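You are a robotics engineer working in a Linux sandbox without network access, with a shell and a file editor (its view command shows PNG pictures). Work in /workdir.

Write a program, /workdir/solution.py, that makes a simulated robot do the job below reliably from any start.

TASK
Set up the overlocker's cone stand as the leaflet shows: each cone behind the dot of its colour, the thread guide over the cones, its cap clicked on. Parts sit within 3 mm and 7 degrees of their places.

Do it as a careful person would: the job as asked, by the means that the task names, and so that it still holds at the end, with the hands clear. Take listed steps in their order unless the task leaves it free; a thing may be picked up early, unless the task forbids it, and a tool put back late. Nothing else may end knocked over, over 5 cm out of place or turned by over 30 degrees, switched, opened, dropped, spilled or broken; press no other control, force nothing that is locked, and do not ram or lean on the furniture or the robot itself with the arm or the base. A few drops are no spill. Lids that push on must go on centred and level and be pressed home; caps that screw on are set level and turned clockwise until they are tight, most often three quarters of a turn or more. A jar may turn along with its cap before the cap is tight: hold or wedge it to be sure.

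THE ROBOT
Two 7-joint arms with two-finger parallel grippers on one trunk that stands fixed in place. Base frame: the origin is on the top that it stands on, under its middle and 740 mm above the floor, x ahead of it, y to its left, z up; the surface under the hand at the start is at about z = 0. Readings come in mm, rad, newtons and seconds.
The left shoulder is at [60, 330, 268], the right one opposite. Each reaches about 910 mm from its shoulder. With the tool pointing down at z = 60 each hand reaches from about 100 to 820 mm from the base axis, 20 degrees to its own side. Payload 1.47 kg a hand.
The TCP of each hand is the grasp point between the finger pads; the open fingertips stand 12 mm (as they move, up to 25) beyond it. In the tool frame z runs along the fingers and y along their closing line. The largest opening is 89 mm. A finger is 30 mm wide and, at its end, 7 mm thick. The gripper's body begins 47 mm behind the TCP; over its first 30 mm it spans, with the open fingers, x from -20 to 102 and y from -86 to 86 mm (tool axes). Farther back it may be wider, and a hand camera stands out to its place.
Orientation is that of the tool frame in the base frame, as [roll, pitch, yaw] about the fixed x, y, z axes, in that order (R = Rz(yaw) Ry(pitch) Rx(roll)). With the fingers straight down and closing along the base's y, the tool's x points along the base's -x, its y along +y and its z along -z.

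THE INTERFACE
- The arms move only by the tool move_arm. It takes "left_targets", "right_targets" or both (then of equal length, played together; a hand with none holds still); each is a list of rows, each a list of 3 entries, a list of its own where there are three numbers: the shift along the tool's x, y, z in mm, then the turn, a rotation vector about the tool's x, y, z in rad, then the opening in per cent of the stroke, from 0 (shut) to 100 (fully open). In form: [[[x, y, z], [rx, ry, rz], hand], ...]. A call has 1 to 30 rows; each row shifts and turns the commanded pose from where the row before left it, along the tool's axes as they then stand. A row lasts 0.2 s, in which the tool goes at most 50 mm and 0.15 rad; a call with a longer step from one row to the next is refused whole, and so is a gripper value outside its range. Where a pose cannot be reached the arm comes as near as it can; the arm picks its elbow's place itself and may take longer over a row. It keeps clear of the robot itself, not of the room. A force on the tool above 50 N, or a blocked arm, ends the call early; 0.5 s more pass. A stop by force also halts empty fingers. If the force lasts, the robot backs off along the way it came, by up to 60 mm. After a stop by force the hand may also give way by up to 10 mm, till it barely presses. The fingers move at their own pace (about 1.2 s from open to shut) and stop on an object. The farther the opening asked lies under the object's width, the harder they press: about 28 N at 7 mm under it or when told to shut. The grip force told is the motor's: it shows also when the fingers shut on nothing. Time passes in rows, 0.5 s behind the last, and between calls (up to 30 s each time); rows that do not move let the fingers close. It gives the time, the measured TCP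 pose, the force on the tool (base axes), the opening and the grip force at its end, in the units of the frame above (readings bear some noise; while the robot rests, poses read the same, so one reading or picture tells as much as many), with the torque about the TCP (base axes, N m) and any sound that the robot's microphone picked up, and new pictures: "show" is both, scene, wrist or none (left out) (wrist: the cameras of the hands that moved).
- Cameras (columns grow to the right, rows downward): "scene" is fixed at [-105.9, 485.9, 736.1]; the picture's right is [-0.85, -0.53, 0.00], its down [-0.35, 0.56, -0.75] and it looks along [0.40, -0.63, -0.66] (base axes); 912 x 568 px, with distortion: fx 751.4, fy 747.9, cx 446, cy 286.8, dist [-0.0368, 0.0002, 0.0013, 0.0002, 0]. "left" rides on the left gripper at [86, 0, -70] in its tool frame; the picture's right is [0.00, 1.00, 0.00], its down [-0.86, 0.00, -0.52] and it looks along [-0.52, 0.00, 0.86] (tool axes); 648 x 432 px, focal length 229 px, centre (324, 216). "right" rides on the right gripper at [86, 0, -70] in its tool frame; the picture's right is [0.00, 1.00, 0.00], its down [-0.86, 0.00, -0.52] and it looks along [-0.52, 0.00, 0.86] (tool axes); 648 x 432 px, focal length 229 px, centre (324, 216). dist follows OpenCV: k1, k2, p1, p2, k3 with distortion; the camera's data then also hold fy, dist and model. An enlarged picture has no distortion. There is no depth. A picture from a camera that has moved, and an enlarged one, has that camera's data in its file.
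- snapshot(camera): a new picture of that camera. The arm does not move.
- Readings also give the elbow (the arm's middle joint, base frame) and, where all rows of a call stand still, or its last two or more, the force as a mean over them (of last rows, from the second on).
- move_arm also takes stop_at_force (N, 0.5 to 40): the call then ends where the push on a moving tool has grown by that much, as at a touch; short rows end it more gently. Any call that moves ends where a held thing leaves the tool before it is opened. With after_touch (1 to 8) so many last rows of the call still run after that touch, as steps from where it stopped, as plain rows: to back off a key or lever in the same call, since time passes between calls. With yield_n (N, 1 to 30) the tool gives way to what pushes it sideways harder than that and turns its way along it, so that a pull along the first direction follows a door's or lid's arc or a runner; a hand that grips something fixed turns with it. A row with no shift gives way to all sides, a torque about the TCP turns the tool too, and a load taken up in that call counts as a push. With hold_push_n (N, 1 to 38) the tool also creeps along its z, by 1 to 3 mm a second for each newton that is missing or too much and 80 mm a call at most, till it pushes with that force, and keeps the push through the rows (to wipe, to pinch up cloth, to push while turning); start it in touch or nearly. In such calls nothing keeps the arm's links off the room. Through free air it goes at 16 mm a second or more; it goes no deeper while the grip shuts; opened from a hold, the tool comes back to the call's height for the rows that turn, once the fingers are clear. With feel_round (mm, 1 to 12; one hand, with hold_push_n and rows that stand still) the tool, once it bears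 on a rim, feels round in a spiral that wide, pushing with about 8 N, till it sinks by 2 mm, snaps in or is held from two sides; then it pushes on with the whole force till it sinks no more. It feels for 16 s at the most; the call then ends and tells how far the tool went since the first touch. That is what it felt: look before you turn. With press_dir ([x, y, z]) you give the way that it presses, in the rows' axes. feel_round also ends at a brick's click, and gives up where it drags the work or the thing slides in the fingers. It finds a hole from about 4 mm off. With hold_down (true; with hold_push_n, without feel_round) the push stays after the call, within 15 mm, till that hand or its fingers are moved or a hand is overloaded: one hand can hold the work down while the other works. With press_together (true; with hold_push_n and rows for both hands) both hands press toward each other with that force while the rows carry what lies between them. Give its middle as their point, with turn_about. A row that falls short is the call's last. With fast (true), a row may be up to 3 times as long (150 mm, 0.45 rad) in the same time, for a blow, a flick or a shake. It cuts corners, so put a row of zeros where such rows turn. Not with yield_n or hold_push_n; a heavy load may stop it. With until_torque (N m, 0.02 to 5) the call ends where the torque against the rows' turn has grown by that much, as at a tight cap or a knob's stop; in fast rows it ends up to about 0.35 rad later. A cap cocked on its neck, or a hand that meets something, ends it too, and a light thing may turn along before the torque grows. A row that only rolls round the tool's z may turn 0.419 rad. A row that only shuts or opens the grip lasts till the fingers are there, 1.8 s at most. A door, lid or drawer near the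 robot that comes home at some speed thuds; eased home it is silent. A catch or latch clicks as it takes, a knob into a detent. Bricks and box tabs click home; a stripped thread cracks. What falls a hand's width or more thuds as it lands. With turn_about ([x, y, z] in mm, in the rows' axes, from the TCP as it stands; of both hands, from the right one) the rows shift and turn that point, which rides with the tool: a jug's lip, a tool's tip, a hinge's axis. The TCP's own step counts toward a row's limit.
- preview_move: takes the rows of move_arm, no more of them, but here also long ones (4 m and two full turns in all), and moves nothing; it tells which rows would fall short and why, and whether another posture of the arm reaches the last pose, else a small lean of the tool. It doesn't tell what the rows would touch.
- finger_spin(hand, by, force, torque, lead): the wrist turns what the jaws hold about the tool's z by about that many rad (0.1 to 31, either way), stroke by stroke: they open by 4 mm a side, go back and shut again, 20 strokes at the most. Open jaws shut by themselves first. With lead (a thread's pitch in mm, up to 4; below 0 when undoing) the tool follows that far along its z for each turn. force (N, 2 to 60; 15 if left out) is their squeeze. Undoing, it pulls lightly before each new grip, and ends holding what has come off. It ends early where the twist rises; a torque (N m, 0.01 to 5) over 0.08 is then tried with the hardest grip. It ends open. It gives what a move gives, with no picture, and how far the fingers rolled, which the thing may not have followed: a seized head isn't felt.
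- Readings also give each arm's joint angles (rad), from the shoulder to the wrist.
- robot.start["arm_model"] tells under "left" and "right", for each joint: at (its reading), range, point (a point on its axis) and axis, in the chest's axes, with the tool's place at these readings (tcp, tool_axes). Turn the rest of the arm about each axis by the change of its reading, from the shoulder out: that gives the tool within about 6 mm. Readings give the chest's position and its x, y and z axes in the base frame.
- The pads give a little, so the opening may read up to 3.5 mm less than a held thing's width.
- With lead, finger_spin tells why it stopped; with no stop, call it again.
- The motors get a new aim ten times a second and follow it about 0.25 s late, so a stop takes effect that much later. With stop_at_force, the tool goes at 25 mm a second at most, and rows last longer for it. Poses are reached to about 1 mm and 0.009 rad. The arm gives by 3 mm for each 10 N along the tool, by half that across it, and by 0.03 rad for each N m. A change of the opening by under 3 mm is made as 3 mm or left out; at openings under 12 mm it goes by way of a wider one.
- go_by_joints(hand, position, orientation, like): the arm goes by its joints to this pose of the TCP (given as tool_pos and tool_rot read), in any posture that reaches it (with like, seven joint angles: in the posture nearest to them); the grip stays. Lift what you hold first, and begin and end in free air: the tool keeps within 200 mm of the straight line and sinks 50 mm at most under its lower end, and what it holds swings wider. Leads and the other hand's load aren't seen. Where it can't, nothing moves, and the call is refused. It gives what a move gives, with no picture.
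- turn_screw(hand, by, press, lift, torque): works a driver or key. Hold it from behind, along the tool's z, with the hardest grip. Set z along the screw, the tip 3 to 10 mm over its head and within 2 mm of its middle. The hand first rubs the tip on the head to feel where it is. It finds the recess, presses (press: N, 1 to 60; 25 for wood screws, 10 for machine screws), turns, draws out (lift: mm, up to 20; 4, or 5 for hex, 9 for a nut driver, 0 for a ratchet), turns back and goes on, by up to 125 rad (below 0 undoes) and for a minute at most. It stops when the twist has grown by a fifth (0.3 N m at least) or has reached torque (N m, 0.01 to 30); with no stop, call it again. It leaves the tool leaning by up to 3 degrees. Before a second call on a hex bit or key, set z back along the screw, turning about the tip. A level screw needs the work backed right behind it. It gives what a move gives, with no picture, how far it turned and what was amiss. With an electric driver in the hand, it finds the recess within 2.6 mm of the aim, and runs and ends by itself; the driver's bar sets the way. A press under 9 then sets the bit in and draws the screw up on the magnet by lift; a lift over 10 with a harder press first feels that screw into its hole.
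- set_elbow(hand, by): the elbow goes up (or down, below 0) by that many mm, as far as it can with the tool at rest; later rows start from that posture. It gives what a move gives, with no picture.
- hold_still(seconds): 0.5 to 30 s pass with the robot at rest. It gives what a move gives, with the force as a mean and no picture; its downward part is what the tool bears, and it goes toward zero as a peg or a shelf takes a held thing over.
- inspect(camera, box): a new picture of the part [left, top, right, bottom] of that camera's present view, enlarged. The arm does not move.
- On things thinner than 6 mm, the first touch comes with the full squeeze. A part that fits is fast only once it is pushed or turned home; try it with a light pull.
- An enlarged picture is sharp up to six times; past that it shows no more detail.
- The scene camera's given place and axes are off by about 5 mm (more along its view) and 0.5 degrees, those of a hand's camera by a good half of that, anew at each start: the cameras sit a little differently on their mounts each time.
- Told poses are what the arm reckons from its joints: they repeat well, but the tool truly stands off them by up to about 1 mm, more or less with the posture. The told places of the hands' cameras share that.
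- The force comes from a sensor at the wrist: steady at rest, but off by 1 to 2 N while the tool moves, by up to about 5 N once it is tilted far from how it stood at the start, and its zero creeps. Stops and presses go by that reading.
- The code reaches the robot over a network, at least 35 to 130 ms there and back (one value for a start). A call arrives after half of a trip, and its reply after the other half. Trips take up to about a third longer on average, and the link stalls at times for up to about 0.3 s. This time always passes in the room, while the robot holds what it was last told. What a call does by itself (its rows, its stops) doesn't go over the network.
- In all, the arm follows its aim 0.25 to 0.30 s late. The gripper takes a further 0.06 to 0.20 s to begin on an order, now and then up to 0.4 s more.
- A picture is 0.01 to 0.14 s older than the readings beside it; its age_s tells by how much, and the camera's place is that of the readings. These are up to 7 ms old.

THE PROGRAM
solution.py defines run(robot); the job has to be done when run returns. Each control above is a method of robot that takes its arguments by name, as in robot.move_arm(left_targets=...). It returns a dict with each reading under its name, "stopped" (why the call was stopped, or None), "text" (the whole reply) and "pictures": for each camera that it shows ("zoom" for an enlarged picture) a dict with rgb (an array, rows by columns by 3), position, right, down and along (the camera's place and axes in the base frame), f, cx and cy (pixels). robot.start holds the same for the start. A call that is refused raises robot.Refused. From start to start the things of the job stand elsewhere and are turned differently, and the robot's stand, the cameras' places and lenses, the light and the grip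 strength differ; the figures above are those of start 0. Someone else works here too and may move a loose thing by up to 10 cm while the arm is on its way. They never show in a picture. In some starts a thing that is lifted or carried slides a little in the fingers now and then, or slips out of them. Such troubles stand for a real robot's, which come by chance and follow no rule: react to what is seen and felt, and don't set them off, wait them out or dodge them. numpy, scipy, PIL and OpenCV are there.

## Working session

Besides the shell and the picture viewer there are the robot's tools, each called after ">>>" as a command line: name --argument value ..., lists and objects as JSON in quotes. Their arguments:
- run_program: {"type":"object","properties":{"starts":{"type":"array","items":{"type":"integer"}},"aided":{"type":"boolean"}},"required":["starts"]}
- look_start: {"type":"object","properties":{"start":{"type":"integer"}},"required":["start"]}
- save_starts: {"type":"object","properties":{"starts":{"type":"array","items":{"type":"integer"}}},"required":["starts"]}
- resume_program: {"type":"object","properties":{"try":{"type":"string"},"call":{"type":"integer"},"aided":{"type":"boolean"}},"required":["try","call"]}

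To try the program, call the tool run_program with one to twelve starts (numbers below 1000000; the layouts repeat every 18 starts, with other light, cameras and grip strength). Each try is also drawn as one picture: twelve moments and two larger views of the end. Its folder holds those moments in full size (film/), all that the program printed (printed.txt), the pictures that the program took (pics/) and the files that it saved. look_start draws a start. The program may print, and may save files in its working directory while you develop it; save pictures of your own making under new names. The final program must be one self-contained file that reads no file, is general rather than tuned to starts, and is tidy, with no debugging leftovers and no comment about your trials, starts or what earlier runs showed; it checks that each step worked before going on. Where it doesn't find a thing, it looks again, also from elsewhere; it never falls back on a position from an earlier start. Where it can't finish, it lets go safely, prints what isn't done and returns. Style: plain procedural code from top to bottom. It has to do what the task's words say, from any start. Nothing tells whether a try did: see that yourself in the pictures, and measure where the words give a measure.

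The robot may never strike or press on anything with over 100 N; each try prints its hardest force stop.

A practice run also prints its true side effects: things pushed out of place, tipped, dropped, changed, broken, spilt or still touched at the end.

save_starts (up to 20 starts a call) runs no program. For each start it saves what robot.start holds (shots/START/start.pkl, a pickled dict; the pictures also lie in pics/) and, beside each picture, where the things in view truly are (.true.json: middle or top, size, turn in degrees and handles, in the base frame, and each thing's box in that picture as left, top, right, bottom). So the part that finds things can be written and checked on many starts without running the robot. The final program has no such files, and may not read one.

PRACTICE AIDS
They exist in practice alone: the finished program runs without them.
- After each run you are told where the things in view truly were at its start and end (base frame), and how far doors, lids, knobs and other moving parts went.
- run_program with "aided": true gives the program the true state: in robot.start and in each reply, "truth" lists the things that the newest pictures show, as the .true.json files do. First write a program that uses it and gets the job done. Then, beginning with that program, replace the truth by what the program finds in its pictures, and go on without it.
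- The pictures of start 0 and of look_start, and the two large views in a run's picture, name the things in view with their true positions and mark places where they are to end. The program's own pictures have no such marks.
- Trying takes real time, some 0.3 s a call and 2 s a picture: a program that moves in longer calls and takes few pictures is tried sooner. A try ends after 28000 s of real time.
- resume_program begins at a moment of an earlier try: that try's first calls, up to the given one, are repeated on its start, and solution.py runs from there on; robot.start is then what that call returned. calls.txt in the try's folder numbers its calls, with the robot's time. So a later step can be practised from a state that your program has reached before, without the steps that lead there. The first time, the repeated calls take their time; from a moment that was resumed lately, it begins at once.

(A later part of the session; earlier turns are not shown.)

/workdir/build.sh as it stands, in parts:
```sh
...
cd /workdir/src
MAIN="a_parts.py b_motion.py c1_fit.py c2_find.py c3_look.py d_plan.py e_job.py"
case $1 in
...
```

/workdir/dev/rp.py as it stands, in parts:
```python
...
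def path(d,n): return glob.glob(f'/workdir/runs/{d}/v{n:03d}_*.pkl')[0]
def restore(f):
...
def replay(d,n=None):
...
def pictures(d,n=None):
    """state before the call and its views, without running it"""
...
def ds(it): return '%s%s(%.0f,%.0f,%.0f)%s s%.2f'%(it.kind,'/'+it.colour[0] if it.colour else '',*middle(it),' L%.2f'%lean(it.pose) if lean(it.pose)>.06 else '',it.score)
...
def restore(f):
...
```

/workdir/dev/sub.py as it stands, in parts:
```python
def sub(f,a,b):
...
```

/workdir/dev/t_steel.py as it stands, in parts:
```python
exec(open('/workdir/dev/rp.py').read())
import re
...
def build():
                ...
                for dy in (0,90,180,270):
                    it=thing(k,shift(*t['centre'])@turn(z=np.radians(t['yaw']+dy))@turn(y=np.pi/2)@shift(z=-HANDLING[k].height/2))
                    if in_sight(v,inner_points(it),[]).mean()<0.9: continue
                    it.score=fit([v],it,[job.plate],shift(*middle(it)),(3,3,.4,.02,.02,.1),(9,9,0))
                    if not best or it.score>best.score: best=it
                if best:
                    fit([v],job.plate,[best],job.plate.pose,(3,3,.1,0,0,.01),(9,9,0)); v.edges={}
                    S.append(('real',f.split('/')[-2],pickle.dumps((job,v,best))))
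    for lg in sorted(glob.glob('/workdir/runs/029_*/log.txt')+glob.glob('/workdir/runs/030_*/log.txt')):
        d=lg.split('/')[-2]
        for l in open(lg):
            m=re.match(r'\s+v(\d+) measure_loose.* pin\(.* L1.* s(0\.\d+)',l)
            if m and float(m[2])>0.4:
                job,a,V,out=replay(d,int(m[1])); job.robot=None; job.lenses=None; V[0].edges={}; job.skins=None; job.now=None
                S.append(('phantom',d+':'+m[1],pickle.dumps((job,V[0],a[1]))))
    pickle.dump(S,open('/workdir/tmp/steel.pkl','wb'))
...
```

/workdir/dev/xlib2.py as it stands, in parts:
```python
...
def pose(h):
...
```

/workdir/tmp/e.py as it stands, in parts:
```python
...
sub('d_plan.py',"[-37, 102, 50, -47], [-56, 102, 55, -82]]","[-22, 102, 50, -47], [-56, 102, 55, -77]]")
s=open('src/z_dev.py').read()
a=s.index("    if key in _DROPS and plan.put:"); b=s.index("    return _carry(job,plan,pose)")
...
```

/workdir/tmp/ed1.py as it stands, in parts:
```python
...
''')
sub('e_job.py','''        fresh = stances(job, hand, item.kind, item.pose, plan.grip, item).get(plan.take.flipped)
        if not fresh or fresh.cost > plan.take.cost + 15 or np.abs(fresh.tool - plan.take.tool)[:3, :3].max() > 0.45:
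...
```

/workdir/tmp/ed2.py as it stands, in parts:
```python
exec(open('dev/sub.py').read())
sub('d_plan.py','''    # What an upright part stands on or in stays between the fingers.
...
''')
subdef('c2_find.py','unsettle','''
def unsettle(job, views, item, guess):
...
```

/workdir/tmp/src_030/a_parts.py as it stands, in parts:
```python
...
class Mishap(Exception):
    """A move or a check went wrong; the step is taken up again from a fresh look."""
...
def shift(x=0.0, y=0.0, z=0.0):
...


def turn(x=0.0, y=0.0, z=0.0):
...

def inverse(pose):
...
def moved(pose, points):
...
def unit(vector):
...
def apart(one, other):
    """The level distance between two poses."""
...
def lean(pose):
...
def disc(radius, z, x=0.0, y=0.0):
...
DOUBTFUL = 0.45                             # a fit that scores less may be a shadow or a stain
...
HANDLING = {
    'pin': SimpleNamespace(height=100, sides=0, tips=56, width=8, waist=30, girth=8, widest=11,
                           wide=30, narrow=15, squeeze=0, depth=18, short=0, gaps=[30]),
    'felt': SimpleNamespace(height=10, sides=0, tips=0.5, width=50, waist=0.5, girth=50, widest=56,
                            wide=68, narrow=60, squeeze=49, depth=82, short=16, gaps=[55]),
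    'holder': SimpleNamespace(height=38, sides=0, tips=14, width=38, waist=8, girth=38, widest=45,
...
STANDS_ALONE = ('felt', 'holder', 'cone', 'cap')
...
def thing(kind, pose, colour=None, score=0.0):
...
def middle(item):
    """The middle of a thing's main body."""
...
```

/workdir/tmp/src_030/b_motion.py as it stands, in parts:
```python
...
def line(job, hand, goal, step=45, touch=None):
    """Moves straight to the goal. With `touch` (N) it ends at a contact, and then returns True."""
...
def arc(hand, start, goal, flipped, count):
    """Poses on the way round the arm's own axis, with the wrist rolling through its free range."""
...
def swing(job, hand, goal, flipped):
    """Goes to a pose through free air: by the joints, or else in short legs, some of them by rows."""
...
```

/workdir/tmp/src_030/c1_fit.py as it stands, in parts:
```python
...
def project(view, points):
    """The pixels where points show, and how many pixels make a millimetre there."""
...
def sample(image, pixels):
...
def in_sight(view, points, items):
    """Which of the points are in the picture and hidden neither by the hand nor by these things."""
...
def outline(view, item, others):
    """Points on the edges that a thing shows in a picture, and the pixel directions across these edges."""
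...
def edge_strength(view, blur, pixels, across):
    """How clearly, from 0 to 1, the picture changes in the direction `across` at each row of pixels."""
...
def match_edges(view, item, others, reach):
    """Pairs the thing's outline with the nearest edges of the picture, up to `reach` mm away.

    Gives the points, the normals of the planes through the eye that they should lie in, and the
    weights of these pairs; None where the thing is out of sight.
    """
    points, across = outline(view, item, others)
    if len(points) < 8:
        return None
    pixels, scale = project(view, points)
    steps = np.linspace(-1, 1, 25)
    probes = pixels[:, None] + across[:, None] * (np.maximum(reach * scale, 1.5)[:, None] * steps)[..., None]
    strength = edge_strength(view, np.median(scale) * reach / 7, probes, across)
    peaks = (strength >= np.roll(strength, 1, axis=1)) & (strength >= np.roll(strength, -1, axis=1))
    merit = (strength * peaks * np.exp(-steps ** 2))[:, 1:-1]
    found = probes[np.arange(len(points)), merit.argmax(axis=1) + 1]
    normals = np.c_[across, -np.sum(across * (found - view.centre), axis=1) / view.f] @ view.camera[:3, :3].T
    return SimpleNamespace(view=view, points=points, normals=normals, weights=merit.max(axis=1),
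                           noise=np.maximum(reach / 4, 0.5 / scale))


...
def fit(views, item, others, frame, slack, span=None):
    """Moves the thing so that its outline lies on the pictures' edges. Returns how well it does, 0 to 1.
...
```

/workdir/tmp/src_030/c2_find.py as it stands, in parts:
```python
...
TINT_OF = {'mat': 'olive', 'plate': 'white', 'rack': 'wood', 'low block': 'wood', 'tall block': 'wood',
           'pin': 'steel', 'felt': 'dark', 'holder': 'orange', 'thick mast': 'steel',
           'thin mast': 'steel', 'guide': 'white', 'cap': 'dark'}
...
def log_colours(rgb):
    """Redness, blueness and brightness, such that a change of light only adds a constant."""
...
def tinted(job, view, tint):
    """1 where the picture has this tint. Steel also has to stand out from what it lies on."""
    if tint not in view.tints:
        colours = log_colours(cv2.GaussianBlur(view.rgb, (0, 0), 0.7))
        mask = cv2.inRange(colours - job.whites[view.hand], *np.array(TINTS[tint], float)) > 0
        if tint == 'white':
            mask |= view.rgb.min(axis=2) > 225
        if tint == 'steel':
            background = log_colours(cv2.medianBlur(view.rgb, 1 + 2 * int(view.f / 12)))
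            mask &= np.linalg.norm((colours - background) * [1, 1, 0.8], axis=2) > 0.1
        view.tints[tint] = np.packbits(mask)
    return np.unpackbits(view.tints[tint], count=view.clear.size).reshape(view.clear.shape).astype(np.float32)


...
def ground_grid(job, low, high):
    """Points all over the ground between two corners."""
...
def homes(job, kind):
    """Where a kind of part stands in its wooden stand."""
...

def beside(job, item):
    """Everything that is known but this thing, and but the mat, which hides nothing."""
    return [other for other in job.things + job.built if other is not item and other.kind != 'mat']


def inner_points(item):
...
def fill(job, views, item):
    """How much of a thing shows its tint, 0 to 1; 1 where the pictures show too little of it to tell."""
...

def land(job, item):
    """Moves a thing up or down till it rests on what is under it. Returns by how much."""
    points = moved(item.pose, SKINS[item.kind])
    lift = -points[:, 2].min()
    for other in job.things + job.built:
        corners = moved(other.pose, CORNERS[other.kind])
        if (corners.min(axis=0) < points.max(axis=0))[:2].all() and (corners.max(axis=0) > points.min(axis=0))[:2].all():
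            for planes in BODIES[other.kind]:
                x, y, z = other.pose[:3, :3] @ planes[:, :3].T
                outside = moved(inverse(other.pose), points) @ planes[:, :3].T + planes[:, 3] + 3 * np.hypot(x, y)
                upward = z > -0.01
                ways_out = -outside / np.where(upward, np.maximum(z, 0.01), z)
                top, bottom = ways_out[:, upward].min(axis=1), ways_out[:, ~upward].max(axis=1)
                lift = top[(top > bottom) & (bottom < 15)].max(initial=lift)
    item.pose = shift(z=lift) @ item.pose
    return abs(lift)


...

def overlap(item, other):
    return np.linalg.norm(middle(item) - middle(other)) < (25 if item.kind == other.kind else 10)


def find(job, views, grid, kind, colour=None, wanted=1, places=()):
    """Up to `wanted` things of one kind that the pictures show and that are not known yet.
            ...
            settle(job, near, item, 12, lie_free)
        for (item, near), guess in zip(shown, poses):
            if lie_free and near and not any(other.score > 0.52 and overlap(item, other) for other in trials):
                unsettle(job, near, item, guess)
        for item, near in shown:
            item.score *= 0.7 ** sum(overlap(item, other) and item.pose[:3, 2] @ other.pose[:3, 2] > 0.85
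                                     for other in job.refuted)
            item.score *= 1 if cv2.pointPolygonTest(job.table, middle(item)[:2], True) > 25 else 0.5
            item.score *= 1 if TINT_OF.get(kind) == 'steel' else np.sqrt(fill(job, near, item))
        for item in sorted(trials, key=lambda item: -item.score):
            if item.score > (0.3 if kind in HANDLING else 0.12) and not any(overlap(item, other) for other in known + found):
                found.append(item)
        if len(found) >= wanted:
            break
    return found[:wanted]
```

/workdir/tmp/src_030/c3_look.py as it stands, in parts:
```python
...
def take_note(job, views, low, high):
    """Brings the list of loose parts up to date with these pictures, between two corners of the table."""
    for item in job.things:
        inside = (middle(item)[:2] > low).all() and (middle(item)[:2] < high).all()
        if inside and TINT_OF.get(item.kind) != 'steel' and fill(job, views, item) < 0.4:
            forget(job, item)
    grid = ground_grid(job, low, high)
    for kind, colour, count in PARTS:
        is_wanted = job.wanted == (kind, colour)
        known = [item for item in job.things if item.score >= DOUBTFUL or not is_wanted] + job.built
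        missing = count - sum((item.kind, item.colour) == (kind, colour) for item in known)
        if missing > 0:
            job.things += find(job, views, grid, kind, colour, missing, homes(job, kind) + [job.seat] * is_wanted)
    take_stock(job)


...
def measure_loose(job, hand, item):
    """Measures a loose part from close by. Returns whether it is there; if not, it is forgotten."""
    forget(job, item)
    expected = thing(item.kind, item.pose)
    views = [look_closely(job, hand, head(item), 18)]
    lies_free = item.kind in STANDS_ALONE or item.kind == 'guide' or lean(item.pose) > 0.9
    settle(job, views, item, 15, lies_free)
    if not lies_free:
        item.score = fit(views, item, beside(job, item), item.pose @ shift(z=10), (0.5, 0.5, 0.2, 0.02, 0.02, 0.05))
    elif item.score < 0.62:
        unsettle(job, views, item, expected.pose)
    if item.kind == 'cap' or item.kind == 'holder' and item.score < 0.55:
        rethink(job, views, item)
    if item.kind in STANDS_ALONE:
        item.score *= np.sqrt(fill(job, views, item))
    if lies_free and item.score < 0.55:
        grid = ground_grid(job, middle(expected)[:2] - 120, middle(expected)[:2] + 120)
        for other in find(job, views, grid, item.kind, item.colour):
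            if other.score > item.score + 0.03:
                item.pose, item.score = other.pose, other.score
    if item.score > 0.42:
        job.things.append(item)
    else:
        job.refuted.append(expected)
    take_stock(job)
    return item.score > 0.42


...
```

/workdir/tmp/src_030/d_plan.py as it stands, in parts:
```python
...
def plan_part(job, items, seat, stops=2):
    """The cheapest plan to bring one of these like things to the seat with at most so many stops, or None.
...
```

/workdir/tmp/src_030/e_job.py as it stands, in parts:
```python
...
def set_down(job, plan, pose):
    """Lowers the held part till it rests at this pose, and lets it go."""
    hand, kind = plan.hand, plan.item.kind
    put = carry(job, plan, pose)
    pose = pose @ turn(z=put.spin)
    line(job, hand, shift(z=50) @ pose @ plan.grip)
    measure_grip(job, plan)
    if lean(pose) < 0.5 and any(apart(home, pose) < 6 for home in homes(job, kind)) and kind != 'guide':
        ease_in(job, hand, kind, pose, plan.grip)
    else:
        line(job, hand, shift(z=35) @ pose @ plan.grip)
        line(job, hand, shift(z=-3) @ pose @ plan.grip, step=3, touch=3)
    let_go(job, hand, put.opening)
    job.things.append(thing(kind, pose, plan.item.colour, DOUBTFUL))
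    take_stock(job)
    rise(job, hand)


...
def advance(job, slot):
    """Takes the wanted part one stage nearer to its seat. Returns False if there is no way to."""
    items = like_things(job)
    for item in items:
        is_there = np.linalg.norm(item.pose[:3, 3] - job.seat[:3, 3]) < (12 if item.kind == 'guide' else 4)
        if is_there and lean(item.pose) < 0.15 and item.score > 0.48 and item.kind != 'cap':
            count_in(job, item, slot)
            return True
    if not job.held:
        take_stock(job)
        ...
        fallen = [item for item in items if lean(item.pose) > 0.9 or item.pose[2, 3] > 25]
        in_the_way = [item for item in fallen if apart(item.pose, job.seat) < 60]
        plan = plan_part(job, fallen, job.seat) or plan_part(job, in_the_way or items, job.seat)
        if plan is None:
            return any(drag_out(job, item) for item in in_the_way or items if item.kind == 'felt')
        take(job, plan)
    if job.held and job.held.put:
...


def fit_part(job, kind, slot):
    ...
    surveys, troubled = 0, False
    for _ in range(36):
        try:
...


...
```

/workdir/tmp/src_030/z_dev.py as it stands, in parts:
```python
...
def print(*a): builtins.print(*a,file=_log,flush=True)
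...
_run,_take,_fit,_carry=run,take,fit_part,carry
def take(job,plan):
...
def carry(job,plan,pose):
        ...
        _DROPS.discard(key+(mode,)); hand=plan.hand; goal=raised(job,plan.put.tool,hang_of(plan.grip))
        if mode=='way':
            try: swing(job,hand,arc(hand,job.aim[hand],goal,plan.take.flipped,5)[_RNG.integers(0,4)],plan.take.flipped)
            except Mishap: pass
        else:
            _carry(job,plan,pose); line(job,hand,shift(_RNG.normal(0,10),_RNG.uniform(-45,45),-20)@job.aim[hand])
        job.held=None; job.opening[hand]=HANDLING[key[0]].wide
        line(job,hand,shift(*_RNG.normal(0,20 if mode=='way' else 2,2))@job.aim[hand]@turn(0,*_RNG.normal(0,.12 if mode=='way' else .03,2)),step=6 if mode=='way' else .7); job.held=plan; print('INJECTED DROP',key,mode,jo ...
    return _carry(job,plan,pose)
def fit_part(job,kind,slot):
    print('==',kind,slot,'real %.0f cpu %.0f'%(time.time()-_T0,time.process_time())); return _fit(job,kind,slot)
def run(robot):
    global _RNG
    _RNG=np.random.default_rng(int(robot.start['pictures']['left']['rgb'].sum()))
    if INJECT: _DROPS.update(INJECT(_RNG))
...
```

```bash
cd /workdir && export OMP_NUM_THREADS=1 OPENBLAS_NUM_THREADS=1 && cat > tmp/t.py <<'EOF'
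exec(open('/workdir/dev/rp.py').read())
np.set_printoptions(precision=2)
import re
for lg in sorted(glob.glob('/workdir/runs/030_*/log.txt')):
    d=lg.split('/')[-2]; k=0
    for l in open(lg):
        m=re.match(r'\s+v(\d+) measure_loose.* cap\(',l)
        if not m or (k:=k+1)>(9 if d[-3:] in('111','115') else 3 if d[-3:]=='109' else 1): continue
        job,a,V,out=replay(d,int(m[1])); v=V[0]; it=a[1]
        P=inner_points(it); c=sample(log_colours(cv2.GaussianBlur(v.rgb,(0,0),.7))-job.whites[v.hand],project(v,P)[0][None])[0]
        s=fit([v],thing('cap',it.pose),beside(job,it),it.pose,(.1,.1,.1,.001,.001,.001))
        eye=unit(moved(inverse(it.pose),v.camera[:3,3])-[0,0,10]); z=20*(eye[2]>0)
        rs=[]
        for r in (4,4.5,5,5.5,6,6.5):
            ring=moved(it.pose,disc(r,z)); px,sc=project(v,ring); al=unit(np.roll(px,-1,0)-np.roll(px,1,0)); rs.append(edge_strength(v,np.median(sc)*.3,px[:,None],al[:,::-1]*[1,-1]).mean())
        print(d[-3:],m[1],ds(it),'raw %.2f fill %.2f'%(s,fill(job,V,it)),np.percentile(c,[10,90],axis=0).T.ravel(),'eye %.2f'%eye[2],np.array(rs))
EOF
python3 tmp/t.py; awk '/^== felt 1/{p=1} /^== felt 0/{p=0} p' runs/030_start113/log.txt | cut -c1-200 | head -36
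```

```text
108 124 cap(375,-591,19) s0.63 raw 0.63 fill 0.98 [-0.01  0.01  0.02  0.06 -1.38 -1.24] eye 0.96 [0.05 0.04 0.04 0.03 0.05 0.06]
109 132 cap(387,-657,12) L1.57 s0.63 raw 0.65 fill 0.94 [-0.01  0.06 -0.07  0.06 -2.69 -1.88] eye 0.80 [0.3  0.31 0.32 0.4  0.31 0.17]
109 135 cap(350,-557,19) s0.57 raw 0.58 fill 0.99 [-0.04 -0.    0.05  0.07 -2.   -1.31] eye 0.95 [0.45 0.47 0.35 0.31 0.29 0.18]
109 136 cap(350,-558,19) s0.60 raw 0.60 fill 1.00 [-0.07  0.    0.02  0.08 -2.64 -1.83] eye 0.84 [0.32 0.29 0.27 0.31 0.32 0.24]
111 125 cap(413,-651,12) L1.57 s0.60 raw 0.59 fill 1.00 [-0.03  0.02 -0.06  0.07 -1.89 -1.17] eye -0.45 [0.16 0.36 0.45 0.46 0.35 0.25]
111 127 cap(411,-649,12) L1.56 s0.39 raw 0.69 fill 0.30 [-0.01  0.15 -0.3   0.04 -2.65 -1.56] eye 0.81 [0.14 0.13 0.11 0.13 0.1  0.1 ]
111 130 cap(411,-647,12) L1.56 s0.59 raw 0.60 fill 0.97 [-0.03  0.03  0.01  0.07 -1.97 -1.3 ] eye -0.24 [0.54 0.63 0.64 0.56 0.43 0.36]
111 132 cap(410,-649,12) L1.56 s0.40 raw 0.64 fill 0.35 [-0.02  0.15 -0.28  0.05 -2.6  -1.55] eye 0.80 [0.09 0.14 0.09 0.13 0.1  0.14]
111 135 cap(414,-649,12) L1.56 s0.60 raw 0.61 fill 0.96 [-0.03  0.01  0.01  0.08 -1.8  -1.23] eye -0.21 [0.59 0.67 0.66 0.53 0.45 0.36]
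111 137 cap(412,-650,12) L1.56 s0.50 raw 0.63 fill 0.63 [-0.02  0.12 -0.26  0.05 -2.43 -1.46] eye 0.53 [0.09 0.12 0.12 0.09 0.06 0.18]
111 140 cap(364,-467,21) L1.57 s0.48 raw 0.62 fill 0.54 [-0.21 -0.01 -0.09  0.06 -3.14 -1.88] eye 0.80 [0.17 0.17 0.09 0.16 0.1  0.17]
111 143 cap(434,-437,19) s0.65 raw 0.66 fill 0.98 [-0.04 -0.    0.05  0.08 -1.57 -1.31] eye 0.96 [0.08 0.08 0.06 0.08 0.06 0.08]
111 144 cap(434,-435,19) s0.59 raw 0.60 fill 0.96 [-0.07  0.   -0.01  0.09 -2.03 -1.82] eye 0.87 [0.1  0.08 0.1  0.1  0.07 0.07]
113 124 cap(417,-569,19) s0.70 raw 0.71 fill 0.96 [ 0.01  0.03  0.02  0.04 -1.74 -0.79] eye 0.96 [0.03 0.03 0.04 0.04 0.04 0.03]
115 151 cap(428,-648,12) L1.56 s0.60 raw 0.60 fill 0.96 [-0.02  0.04 -0.06  0.07 -2.26 -1.44] eye -0.27 [0.49 0.63 0.66 0.57 0.46 0.37]
115 153 cap(428,-649,12) L1.56 s0.40 raw 0.66 fill 0.35 [-0.    0.15 -0.29  0.05 -2.54 -1.52] eye 0.78 [0.08 0.06 0.09 0.07 0.09 0.13]
115 156 cap(427,-649,12) L1.56 s0.62 raw 0.63 fill 0.97 [-0.02  0.01  0.02  0.07 -1.78 -1.4 ] eye -0.19 [0.57 0.67 0.67 0.55 0.44 0.39]
115 158 cap(428,-645,12) L0.14 s0.47 raw 0.45 fill 0.73 [-0.02  0.12 -0.26  0.05 -2.35 -1.21] eye 0.70 [0.05 0.05 0.06 0.13 0.19 0.21]
115 160 cap(428,-648,12) L1.57 s0.51 raw 0.55 fill 0.82 [-0.01  0.09 -0.16  0.05 -2.12 -0.99] eye 0.26 [0.05 0.08 0.07 0.07 0.06 0.07]
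115 162 cap(427,-649,12) L1.57 s0.49 raw 0.62 fill 0.62 [-0.01  0.16 -0.27  0.04 -2.5  -1.47] eye 0.51 [0.13 0.13 0.13 0.07 0.12 0.12]
115 165 cap(397,-532,21) L1.57 s0.57 raw 0.65 fill 0.77 [-0.19  0.   -0.09  0.04 -2.6  -1.6 ] eye 0.78 [0.08 0.06 0.09 0.14 0.1  0.09]
115 168 cap(398,-466,19) s0.67 raw 0.69 fill 0.96 [-0.02 -0.    0.04  0.07 -1.54 -1.19] eye 0.96 [0.04 0.05 0.07 0.05 0.03 0.05]
115 169 cap(398,-466,19) s0.60 raw 0.60 fill 0.99 [-0.03  0.01 -0.01  0.07 -1.82 -1.67] eye 0.88 [0.08 0.06 0.03 0.06 0.08 0.07]
117 164 cap(405,-578,19) s0.67 raw 0.68 fill 0.96 [-0.04 -0.    0.05  0.08 -1.99 -1.07] eye 0.96 [0.07 0.07 0.07 0.06 0.08 0.05]
120 214 cap(425,-592,19) s0.67 raw 0.69 fill 0.96 [-0.02 -0.01  0.04  0.07 -1.58 -0.79] eye 0.96 [0.02 0.03 0.04 0.03 0.03 0.02]
125 121 cap(410,-582,19) s0.63 raw 0.64 fill 0.95 [-0.04 -0.01  0.05  0.08 -1.52 -1.32] eye 0.96 [0.07 0.06 0.08 0.06 0.05 0.04]
== felt 1 real 731 cpu 84
 take felt(37,-570,5) s0.45 right cost 13 flip True put toollean 0.01 pitch -0.00
   #227 340s r J [ 354.7 -328.8  312.7] F [0.2 0.3 0.3] w 67.5 0.0  [-0.  -0.6  0.   2.4  0.   1.4 -1.7]  
   #228 341s r J [ 311.9 -542.8  369.8] F [0.1 0.2 0.4] w 67.5 0.1  [-0.7 -0.5  0.   2.1  0.   1.5 -1.6]  
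   #229 346s r J [ 312.4 -541.9  369.9] F [0.1 0.3 0.5] w 67.5 0.1  [-1.9  0.1  1.3  1.6  3.1 -1.5  1.7]  
   #230 351s r J [  36.5 -568.6  254.8] F [0.2 0.7 0.4] w 67.5 0.0  [-1.3 -0.3 -0.3  2.3  3.1 -1.2 -1.9]  
  v034 look_again [0s] 
   #233 353s r m [  37.3 -568.8   82.9] F [0.1 0.5 0.7] w 67.5 0.1    
  v035 measure_loose [0s] felt(36,-571,5) s0.65 d [-0.7 -1.1 -0.1] r [-0.2  1.   0. ] True
   #235 354s r m [  36.  -569.9   44.4] F [-0.1  0.7  0.4] w 67.5 0.0    
   #236 356s r m [  37.  -570.1   23.3] F [0.  0.9 0.4] w 67.5 0.0 [6]   
   #237 357s r m [  36.9 -570.1   23.3] F [0.1 0.9 0.5] w 48.7 0.1    
felt 2: the fingers did not close on it as they should
   #239 360s r m [  36.9 -570.2   23.3] F [0.1 0.9 0.5] w 59.6 0.1    
   #241 362s r m [  36.2 -569.8  254.2] F [0.3 0.6 0.7] w 59.6 0.0    
   #242 363s r m [  36.1 -569.8  254. ] F [0.1 0.7 0.3] w 88.8 0.0    
   #243 366s r J [ 312.4 -542.1  370.5] F [0.  0.8 0.5] w 88.8 0.1  [-1.9  0.1  1.3  1.6  3.1 -1.5 -1.5]  
   #244 373s r J [ 312.3 -542.2  370.2] F [-0.4  0.8  0.7] w 88.8 0.0  [-0.7 -0.5  0.   2.1 -0.   1.5  1.6]  
   #245 375s r J [  30.9 -628.2  259.7] F [0.4 0.6 0.6] w 88.8 0.1  [-1.6 -0.6 -0.   2.5 -0.   1.3  1.6]  
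   #249 378s r J [  31.2 -628.2  259.8] F [-0.1  0.6  0.8] w 88.8 0.0  [-1.6 -0.6 -0.   2.5 -0.   1.3  0. ]  
   #253 381s r J [  31.8 -628.4  260. ] F [0.2 0.7 0.8] w 88.8 0.1  [-1.7 -0.6  0.   2.5  0.   1.3 -1.6]  
  v036 look_around [7s] -felt(36,-571,5) s0.65 +felt(94,-512,5) s0.57
 take felt(94,-512,5) s0.57 right cost 14 flip True put toollean 0.01 pitch -0.00
   #257 390s r J [ 311.9 -542.8  370.1] F [0.2 0.9 0.5] w 88.8 0.1  [-0.7 -0.5  0.   2.1  0.   1.5 -1.6]  
   #258 396s r J [ 312.2 -542.8  370.3] F [0.2 0.7 0.7] w 88.8 0.0  [-1.9  0.1  1.3  1.6  3.1 -1.5  1.7]  
   #259 401s r J [  93.2 -512.1  253.8] F [0.3 0.9 0.4] w 88.8 0.1  [-1.1 -0.5 -0.2  2.4  3.  -1.2 -2.1]  
  v037 look_again [0s] 
   #262 403s r m [  94.  -512.3   82.5] F [0.4 0.7 0.7] w 67.5 0.1    
  v038 measure_loose [0s] felt(94,-512,5) s0.69 d [-0.1  0.1  0.1] r [-0.3  0.3  0. ] True
   #264 404s r m [  94.7 -512.3   44.3] F [0.3 0.8 0.3] w 67.5 0.1    
   #265 406s r m [  93.5 -510.8   26.9] F [0.2 0.9 0.7] w 67.5 0.0 [6]   
felt 2: the fingers met something on the way down
   #266 407s r m [  93.5 -510.7   26.8] F [0.1 0.9 0.8] w 67.5 0.0    {'right hand out of reach, approached as far as the arm can': 'row 1 (row 1: joint 5 at its end (1 is at the shoulder); short by 4
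felt 2: the right arm fell short
   #267 407s r m [  93.5 -510.7   26.8] F [0.1 0.9 0.7] w 67.5 0.1    
   #269 409s r m [  93.3 -505.8  253.4] F [0.1 0.6 0.2] w 67.5 0.0    
```

```bash
cd /workdir && export OMP_NUM_THREADS=1 OPENBLAS_NUM_THREADS=1 && cat > tmp/ed3.py <<'EOF'
exec(open('dev/sub.py').read())
sub('c2_find.py',"""        if tint == 'white':
            mask |= view.rgb.min(axis=2) > 225
        if tint == 'steel':""","""        if tint == 'white':                     # burnt-out and very dim pixels have no hue to go by
            mask |= view.rgb.min(axis=2) > 225
        elif tint == 'dark':
            mask |= colours[..., 2] < job.whites[view.hand][2] - 2.1
        elif tint == 'steel':""")
sub('c1_fit.py',"""    return SimpleNamespace(view=view, points=points, normals=normals, weights=merit.max(axis=1),
""","""    return SimpleNamespace(view=view, points=points, across=across, normals=normals, weights=merit.max(axis=1),
""")
sub('c2_find.py','''def land(job, item):''','''def own_edges(job, views, item):
    """The share of the edges along a thing's outline that are not those of something known, 0 to 1."""
    own = total = 1e-6
    for match in filter(None, (match_edges(view, item, beside(job, item), 0.7) for view in views)):
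        pixels, scale = project(match.view, match.points)
        theirs = np.zeros(len(pixels), bool)
        for other in beside(job, item) + [job.mat]:
            points, across = outline(match.view, other, [])
            offsets = (pixels[:, None] - project(match.view, points)[0]) / scale[:, None, None]
            theirs |= ((np.linalg.norm(offsets, axis=2) < 6) & (np.abs(np.sum(offsets * across, axis=2)) < 2)
                       & (np.abs(match.across @ across.T) > 0.9)).any(axis=1)
        own, total = own + match.weights[~theirs].sum(), total + match.weights.sum()
    return own / total


def credit(job, views, item):
    """How far a fit is to be believed, 0 to 1: by its tint, or for fallen steel by its having edges of its own."""
    if TINT_OF.get(item.kind) != 'steel':
        return np.sqrt(fill(job, views, item))
    if lean(item.pose) < 0.5 or item.score < 0.3:
        return 1.0
    shown = max(in_sight(view, inner_points(item), beside(job, item)).mean() for view in views)
    return min(1, 0.2 + own_edges(job, views, item)) * min(1, shown / 0.6)


def land(job, item):''')
sub('c2_find.py',"""            item.score *= 1 if TINT_OF.get(kind) == 'steel' else np.sqrt(fill(job, near, item))
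""","""            item.score *= credit(job, near, item)
""")
sub('c2_find.py','''def overlap(item, other):''','''def is_reversed(view, cap, before):
    """Whether a cap is fitted end for end: by the hole in its foot if an end shows, or else by how it was before."""
    facing = unit(view.camera[:3, 3] - middle(cap)) @ cap.pose[:3, 2]
    if abs(facing) < 0.45:
        return cap.pose[:3, 2] @ before[:3, 2] < 0
    rings = np.stack([disc(size, HANDLING['cap'].height * (facing > 0)) for size in np.arange(4, 6.6, 0.5)], axis=1)
    pixels, scale = project(view, moved(cap.pose, rings))
    along = unit(np.roll(pixels[:, 0], 1, axis=0) - np.roll(pixels[:, 0], -1, axis=0))
    has_hole = edge_strength(view, 0.3 * scale.mean(), pixels, along[:, ::-1] * [1, -1]).max(axis=1).mean() > 0.36
    return has_hole == (facing > 0)


def overlap(item, other):''')
sub('c3_look.py','''    if item.kind in STANDS_ALONE:
        item.score *= np.sqrt(fill(job, views, item))
''','''    if item.kind != 'guide':
        item.score *= credit(job, views, item)
''')
sub('c3_look.py','''    if item.score > 0.42:
        job.things.append(item)
''','''    if item.kind == 'cap' and is_reversed(views[0], item, expected.pose):
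        item.pose = item.pose @ shift(z=HANDLING['cap'].height) @ turn(x=np.pi)
    if item.score > 0.42:
        job.things.append(item)
''')
sub('c3_look.py','''        known = [item for item in job.things if item.score >= DOUBTFUL or not is_wanted] + job.built
''','''        known = [item for item in job.things if not (is_wanted and is_doubtful(job, item))] + job.built
''')
sub('c2_find.py','''def beside(job, item):''','''def is_at_home(job, item):
    return lean(item.pose) < 0.5 and any(apart(home, item.pose) < 6 for home in homes(job, item.kind))


def is_doubtful(job, item):
    return item.score < DOUBTFUL - 0.1 * is_at_home(job, item)


def beside(job, item):''')
sub('e_job.py','''    if lean(pose) < 0.5 and any(apart(home, pose) < 6 for home in homes(job, kind)) and kind != 'guide':
''','''    if is_at_home(job, thing(kind, pose)) and kind != 'guide':
''')
sub('e_job.py','''        in_the_way = [item for item in fallen if apart(item.pose, job.seat) < 60]
        plan = plan_part(job, fallen, job.seat) or plan_part(job, in_the_way or items, job.seat)
''','''        in_the_way = [item for item in fallen if apart(shift(*middle(item)), job.seat) < 60]
        urgent = [item for item in fallen if not is_doubtful(job, item)]
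        plan = plan_part(job, in_the_way or urgent, job.seat) or plan_part(job, in_the_way or items, job.seat)
''')
sub('e_job.py','range(36)','range(30)')
sub('z_dev.py','''def fit_part(job,kind,slot):
''','''_adv=advance; _TP=[0]; LIMIT=600
def advance(job,slot):
    if job.now['time']-_TP[0]>LIMIT: raise RuntimeError('DEV TIME LIMIT')
    return _adv(job,slot)
def fit_part(job,kind,slot):
    _TP[0]=job.now['time']
''')
EOF
python3 tmp/ed3.py && cat > tmp/t.py <<'EOF'
exec(open('/workdir/dev/rp.py').read())
import re
_es=edge_strength; L=[]
def edge_strength(v,b,p,a):
    r=_es(v,b,p,a)
    if p.shape[:2]==(40,6): L.append(r.max(axis=1).mean())
    return r
for lg in sorted(glob.glob('/workdir/runs/030_*/log.txt')):
    d=lg.split('/')[-2]; k=0
    for l in open(lg):
        m=re.match(r'\s+v(\d+) measure_loose.* cap\(',l)
        if not m or (k:=k+1)>(12 if d[-3:] in('111','115') else 5 if d[-3:]=='109' else 2): continue
        L.clear(); job,a,V,out=replay(d,int(m[1])); print(d[-3:],m[1],ds(a[1]),a[1].pose[:3,2],['%.2f'%x for x in L])
EOF
python3 tmp/t.py; cat dev/t_cap.py | head -20
```

```text
108 124 cap(375,-591,19) s0.63 [0. 0. 1.] ['0.12']
108 125 cap(375,-590,19) s0.62 [0. 0. 1.] ['0.15']
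109 132 cap(387,-657,12) L1.57 s0.65 [-0.1 -1.   0. ] ['0.72']
109 135 cap(350,-557,19) L3.09 s0.57 [ 0.  0. -1.] ['0.81']
109 136 cap(350,-558,19) L3.09 s0.60 [ 0.  0. -1.] ['0.64']
109 151 cap(351,-557,19) L3.09 s0.59 [-0.  -0.1 -1. ] ['0.82']
109 152 cap(351,-557,20) L3.08 s0.61 [-0.  -0.1 -1. ] ['0.81']
111 125 cap(413,-651,12) L1.58 s0.60 [ 0.1  1.  -0. ] []
111 127 cap(411,-649,12) L1.56 s0.71 [-0. -1.  0.] ['0.29']
111 130 cap(411,-647,12) L1.58 s0.59 [ 0.  1. -0.] []
111 132 cap(410,-649,12) L1.56 s0.68 [-0. -1.  0.] ['0.30']
111 135 cap(414,-649,12) L1.58 s0.60 [ 0.  1. -0.] []
111 137 cap(412,-650,12) L1.56 s0.63 [-0. -1.  0.] ['0.27']
111 140 cap(364,-467,21) L1.57 s0.66 [-0.7 -0.7  0. ] ['0.35']
111 143 cap(434,-437,19) s0.65 [0. 0. 1.] ['0.18']
111 144 cap(434,-435,19) s0.59 [-0.  0.  1.] ['0.21']
113 124 cap(417,-569,19) s0.70 [-0.  0.  1.] ['0.09']
113 125 cap(417,-570,19) s0.71 [ 0. -0.  1.] ['0.11']
115 151 cap(428,-648,12) L1.56 s0.60 [ 0. -1.  0.] []
115 153 cap(428,-649,12) L1.56 s0.67 [ 0. -1.  0.] ['0.23']
115 156 cap(427,-649,12) L1.58 s0.62 [-0.  1. -0.] []
115 158 cap(428,-648,12) L1.56 s0.71 [ 0. -1.  0.] ['0.22']
115 160 cap(428,-648,12) L1.57 s0.52 [-0. -1. -0.] []
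115 162 cap(427,-649,12) L1.57 s0.63 [ 0. -1.  0.] ['0.25']
115 165 cap(397,-532,21) L1.57 s0.66 [-0.7 -0.7  0. ] ['0.23']
115 168 cap(398,-466,19) s0.67 [0. 0. 1.] ['0.12']
115 169 cap(398,-466,19) s0.60 [-0.  0.  1.] ['0.16']
117 164 cap(405,-578,19) s0.68 [-0. -0.  1.] ['0.16']
117 165 cap(405,-579,19) s0.70 [ 0. -0.  1.] ['0.16']
120 214 cap(425,-592,19) s0.67 [-0. -0.  1.] ['0.07']
120 215 cap(424,-593,19) s0.67 [ 0. -0.  1.] ['0.06']
125 121 cap(410,-582,19) s0.63 [ 0. -0.  1.] ['0.14']
125 122 cap(410,-582,19) s0.60 [-0.  0.  1.] ['0.14']
exec(open('/workdir/dev/rp.py').read())
kind=sys.argv[1]; ims=[]; name=sys.argv[2]
for f in sorted(sum([glob.glob(f'/workdir/runs/{r}_*/v*_{name}.pkl') for r in sys.argv[3:]],[])):
    _,job,a=restore(f)
    if job.wanted[0]!=kind: continue
    if len(ims)>=20: break
    t=time.time(); job,a,V,out=replay(f); it=a[1]
    print(f[14:33],ds(it),out,'%.1fs'%(time.time()-t))
    im=(255*(V[0].rgb[...,::-1]/255.)**0.6).astype(np.uint8).copy()
    ims.append(label(draw(V[0],[it],[it],im),f[23:30]+' %.2f L%.1f'%(it.score,lean(it.pose))))
sheet(ims,5,.55)
```

```bash
cd /workdir && export OMP_NUM_THREADS=1 OPENBLAS_NUM_THREADS=1 && python3 - <<'EOF'
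exec(open('dev/sub.py').read())
sub('c2_find.py',"edge_strength(view, 0.3 * scale.mean(), pixels, along[:, ::-1] * [1, -1]).max(axis=1).mean() > 0.36","edge_strength(view, 0.3 * scale.mean(), pixels, along[:, ::-1] * [1, -1]).max(axis=1).mean() > 0.49")
EOF
cat > tmp/t.py <<'EOF'
exec(open('/workdir/dev/rp.py').read())
import re
for d in sys.argv[1:]:
    n=0
    for l in open(f'/workdir/runs/{d}/log.txt'):
        if l.startswith('== felt'): break
        m=re.match(r'\s+v(\d+) (look_around|look_again)',l)
        if not m or not '+pin' in l or (n:=n+1)>7: continue
        name,job,a=restore(path(d,int(m[1]))); job.refuted=[]
        job.things=[t for t in job.things if not(t.kind=='pin' and lean(t.pose)>.5)]
        V=pictures(d,int(m[1]))[2]; spot=job.plate.pose[:2,3]; t=time.time()
        F=find(job,V,ground_grid(job,spot-400,spot+400),'pin',None,2,[])
        print(d[-3:],m[1],m[2],'%.0fs'%(time.time()-t),[ds(i) for i in F],flush=True)
EOF
(python3 tmp/t.py 030_start115 030_start117 > tmp/o1.txt &  python3 tmp/t.py 030_start120 029_start100 029_start96 > tmp/o2.txt; wait); cat tmp/o1.txt tmp/o2.txt
```

```text
115 002 look_again 8s []
115 021 look_again 6s []
115 026 look_again 1s []
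115 031 look_again 8s []
115 036 look_around 9s ['pin(294,-307,18) L1.67 s0.46']
115 042 look_around 8s ['pin(618,-555,4) L1.57 s0.36', 'pin(583,-536,4) L1.57 s0.35']
117 002 look_again 6s []
117 007 look_again 6s ['pin(-16,-312,7) L1.64 s0.41', 'pin(200,-312,19) L1.71 s0.35']
117 009 look_around 12s []
117 010 look_again 1s []
117 015 look_around 10s []
117 016 look_again 1s []
117 018 look_around 10s []
120 002 look_again 8s []
120 009 look_around 10s ['pin(608,158,4) L1.57 s0.33']
120 013 look_again 0s []
120 019 look_again 3s []
120 021 look_again 5s ['pin(243,-344,34) L1.57 s0.47']
120 023 look_around 10s ['pin(299,-298,13) L1.57 s0.42']
120 024 look_again 5s ['pin(246,-335,40) L1.39 s0.43']
100 002 look_again 7s []
100 012 look_around 13s []
100 014 look_again 5s []
100 018 look_again 0s []
100 022 look_around 11s ['pin(621,48,12) L1.40 s0.43', 'pin(303,-348,17) L1.48 s0.34']
100 026 look_again 6s []
100 043 look_again 4s []
t96 002 look_again 5s ['pin(607,-273,4) L1.57 s0.30']
t96 006 look_again 5s ['pin(-16,310,6) L1.53 s0.46']
t96 011 look_again 0s []
t96 013 look_around 13s []
t96 014 look_again 0s []
t96 018 look_again 6s ['pin(373,67,42) L1.70 s0.33']
t96 020 look_around 6s []
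```

```bash
cd /workdir && for f in runs/0{18,19,21,22,23,24,25,27,29,30}_*/log.txt; do grep -B2 -H "left the tool" $f | grep -v "REFUSED\|preview" | tail -2 | sed 's/runs.//; s/.log.txt. */ /' | cut -c1-150; done | head -50
```

```text
018_start22 #410 552s r m [422.1 145.1 136.4] F [ 0.5 -0.3 -0.7] w 45.6 26.8 [12]   
018_start22 #411 554s r m [422.3 144.8 307.8] F [ 0.5 -0.3  0.3] w 0.0 2.1   stopped in row 4 (right hand): the held thing left the tool; the commande
018_start23 #173 230s r J [ 214.7 -486.5  229.5] F [-0.1 -0.3  0.1] w 49.6 2.6  [-0.5 -0.3 -0.2  2.4  3.  -1.1 -0.4]  
018_start23 #174 232s r J [ 257.1 -313.5  229.8] F [ 0.1 -0.4  0. ] w 48.7 0.1  [ 0.4 -0.4 -0.2  2.4  3.  -1.1 -1.2] stopped (right hand): the held th
018_start25 #341 462s r m [ 423.6 -415.3  267.2] F [-0.1  0.2  0.3] w 38.0 28.2    
018_start25 #343 464s r m [ 393.8 -351.3  266.8] F [-0.6  0.   0.7] w 0.0 19.8   stopped in row 3 (right hand): the held thing left the tool; the comm
021_start53 #280 421s r m [ 232.8 -479.4   33.9] F [-0.1  0.1  1.4] w 48.9 10.1    
021_start53 #281 422s r m [ 232.5 -479.5   46.1] F [0.  0.  0.3] w 49.1 0.1 [12]  stopped in row 3 (right hand): the held thing left the tool; the com
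022_start54 #297 438s r J [ 279.3 -423.3  253.6] F [ 0.1  0.7 -0.1] w 50.0 2.3  [-0.1 -0.3 -0.3  2.3  3.1 -1.2  0.1]  
022_start54 #298 440s r J [ 261.3 -224.5  254.3] F [ 0.3  0.1 -0.2] w 49.0 0.1  [ 0.8 -0.3 -0.2  2.3  3.1 -1.2  1.2] stopped (right hand): the held th
022_start56 felt 4: the right arm cannot go there
022_start56 #388 546s r J [ 242.2 -368.9  261.9] F [-0.6 -0.6 -0.1] w 49.0 0.1  [ 0.1 -0.5 -0.2  2.4  3.  -1.2  1.6] stopped (right hand): the held th
022_start57 #310 452s r J [256.4 -85.7 253.1] F [ 0.1  0.4 -0.3] w 48.9 0.0  [ 0.9 -0.6  0.   2.5  0.   1.2 -0.3]  
022_start57 #311 453s r m [256.7 -86.2 246.1] F [-0.2  0.6  0. ] w 48.9 0.1   stopped in row 1 (right hand): the held thing left the tool; the command
025_start64 #178 266s r m [ 336.  -652.3  254.3] F [0.  0.5 0.3] w 50.0 2.3    
025_start64 #179 270s r J [ 316.4 -367.6  276.8] F [0.3 1.  0.8] w 48.2 0.0  [ 0.  -0.2 -0.1  2.1  3.1 -1.2 -0.8] stopped (right hand): the held thing
025_start68 #633 911s r m [ 438.9 -100.3  351.4] F [-0.1 -0.5 -1.2] w 21.8 28.1    
025_start68 #634 913s r J [335.1 -94.5 356.6] F [-0.1 -0.4 -0.2] w 0.0 22.3  [ 0.7 -0.4  0.   2.1  0.   1.5 -2.4] stopped (right hand): the held thing
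025_start72 #489 694s r m [371.9 145.2 135.1] F [ 0.3  0.7 -1.5] w 45.6 27.3 [12]   
025_start72 #491 696s r m [371.8 144.5 279.4] F [ 0.6  0.8 -0.7] w 0.0 12.8   stopped in row 4 (right hand): the held thing left the tool; the command
025_start73 #331 446s r m [ 178.9 -429.    33.9] F [-0.7  0.4  0.9] w 49.9 2.6    
025_start73 #332 447s r m [ 178.6 -428.9   51. ] F [-0.6  0.6 -0.1] w 48.4 0.1 [12]  stopped in row 4 (right hand): the held thing left the tool; the 
027_start77 #198 292s r J [ 214.3 -486.1  253.6] F [-0.6  0.3 -0.2] w 49.5 2.4  [-0.5 -0.4 -0.2  2.3  3.  -1.2 -1.3]  
027_start77 #199 294s r J [ 256.4 -313.2  254. ] F [-0.2 -0.2  0.1] w 48.8 0.2  [ 0.4 -0.4 -0.2  2.4  3.  -1.2 -1.5] stopped (right hand): the held th
027_start80 #206 308s r m [ 211.3 -397.4   35.9] F [ 0.1 -0.3  0.3] w 67.8 0.0 [6]   
027_start80 #207 310s r m [ 211.4 -397.5   36.3] F [ 0.1 -0.3  0.4] w 51.2 6.0   stopped in row 1 (right hand): the held thing left the tool; the comm
029_start103 felt 3: it slipped out of the fingers
029_start103 #608 889s r m [ 254.4 -159.   255.4] F [-0.1 -0.3 -0.2] w 46.0 0.1   stopped in row 5 (right hand): the held thing left the tool; the com
029_start91 #379 605s r m [ 183.3 -431.4   31.7] F [-0.1 -0.1  0.2] w 52.7 1.2   stopped in row 1 (right hand): the held thing left the tool; the comm
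029_start91 #381 608s r m [ 183.1 -431.1   45.9] F [0. 0. 0.] w 48.3 0.0 [12]  stopped in row 4 (right hand): the held thing left the tool; the comman
029_start93 #151 240s r m [232.8 173.4 117.2] F [-0.3  0.3 -0.5] w 7.9 28.2 [12]   
029_start93 #153 242s r m [232.4 173.5 309.2] F [-0.2  0.  -0.4] w 0.0 22.2   stopped in row 5 (right hand): the held thing left the tool; the command
029_start97 #1099 1512s r m [ 251.7 -185.7   64. ] F [-0.4 -0.6  3.1] w 42.9 16.9    
029_start97 #1101 1516s r m [ 249.8 -187.8   90.7] F [-0.3 -0.1 -0.7] w 45.6 0.0 [12]  stopped in row 6 (right hand): the held thing left the tool; th
030_start108 #272 408s r m [  39.3 -581.5   22.7] F [-0.5 -0.1  0.7] w 51.9 5.4   stopped in row 1 (right hand): the held thing left the tool; the com
030_start108 #273 409s r m [  39.2 -581.6   23.1] F [-0.2  0.   0.6] w 53.7 1.1   stopped in row 1 (right hand): the held thing left the tool; the com
030_start109 v043 measure_seat [0s] d [ 1.   1.3 -0. ] r [ 0.1  0.1 -0.1] s['0.68', '0.66']
030_start109 #313 580s r m [ 207.  -162.4  188.6] F [ 0.4 -0.1  0. ] w 48.8 0.0   stopped in row 1 (right hand): the held thing left the tool; the comgrep: runs/023_*/log.txt: No such file or directory
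grep: runs/024_*/log.txt: No such file or directory
```

```bash
cd /workdir && export OMP_NUM_THREADS=1 OPENBLAS_NUM_THREADS=1 && python3 - <<'EOF'
exec(open('dev/sub.py').read())
s=open('src/z_dev.py').read()
i=s.index("        if mode=='way':\n"); j=s.index("    return _carry(job,plan,pose)")
s=s[:i]+'''        if mode=='way':
            k=_RNG.integers(-1,4)
            try:
                if k>=0: swing(job,hand,arc(hand,job.aim[hand],goal,plan.take.flipped,5)[k],plan.take.flipped)
            except Mishap: pass
            d=unit((goal[:3,3]-job.aim[hand][:3,3])*[1,1,0])*_RNG.uniform(20,90)*(k>=0)+[*_RNG.normal(0,4,2),5]; st=45
        else:
            _carry(job,plan,pose); line(job,hand,shift(*_RNG.normal(0,9,2),-15)@job.aim[hand]); d=[*_RNG.normal(0,2,2),0]; st=.7
        job.held=None; job.opening[hand]=HANDLING[key[0]].wide
        try: line(job,hand,shift(*d)@job.aim[hand]@turn(0,*_RNG.normal(0,.05,2)),step=st)
        except Mishap: pass
        job.held=plan; print('INJECTED DROP',key,mode,job.aim[hand][:3,3]); raise Mishap('it slipped out of the fingers')
'''+s[j:]
s=s.replace("LIMIT=600","LIMIT=450")
open('src/z_dev.py','w').write(s)
EOF
./build.sh dev 'STEPS[:]=[s for s in STEPS if s[0] not in ("holder","cone")]; INJECT=lambda r:{("felt",int(r.integers(2)),"way"),("felt",int(r.integers(4)),"seat"),("pin",int(r.integers(4)),"way"),(["thick mast","thin mast","guide","cap"][r.integers(4)],0,"way")}' && python3 dev/mock.py 3 | tail -2
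```

```text
1873 ../solution.py
The cone stand is set up.
5s
```

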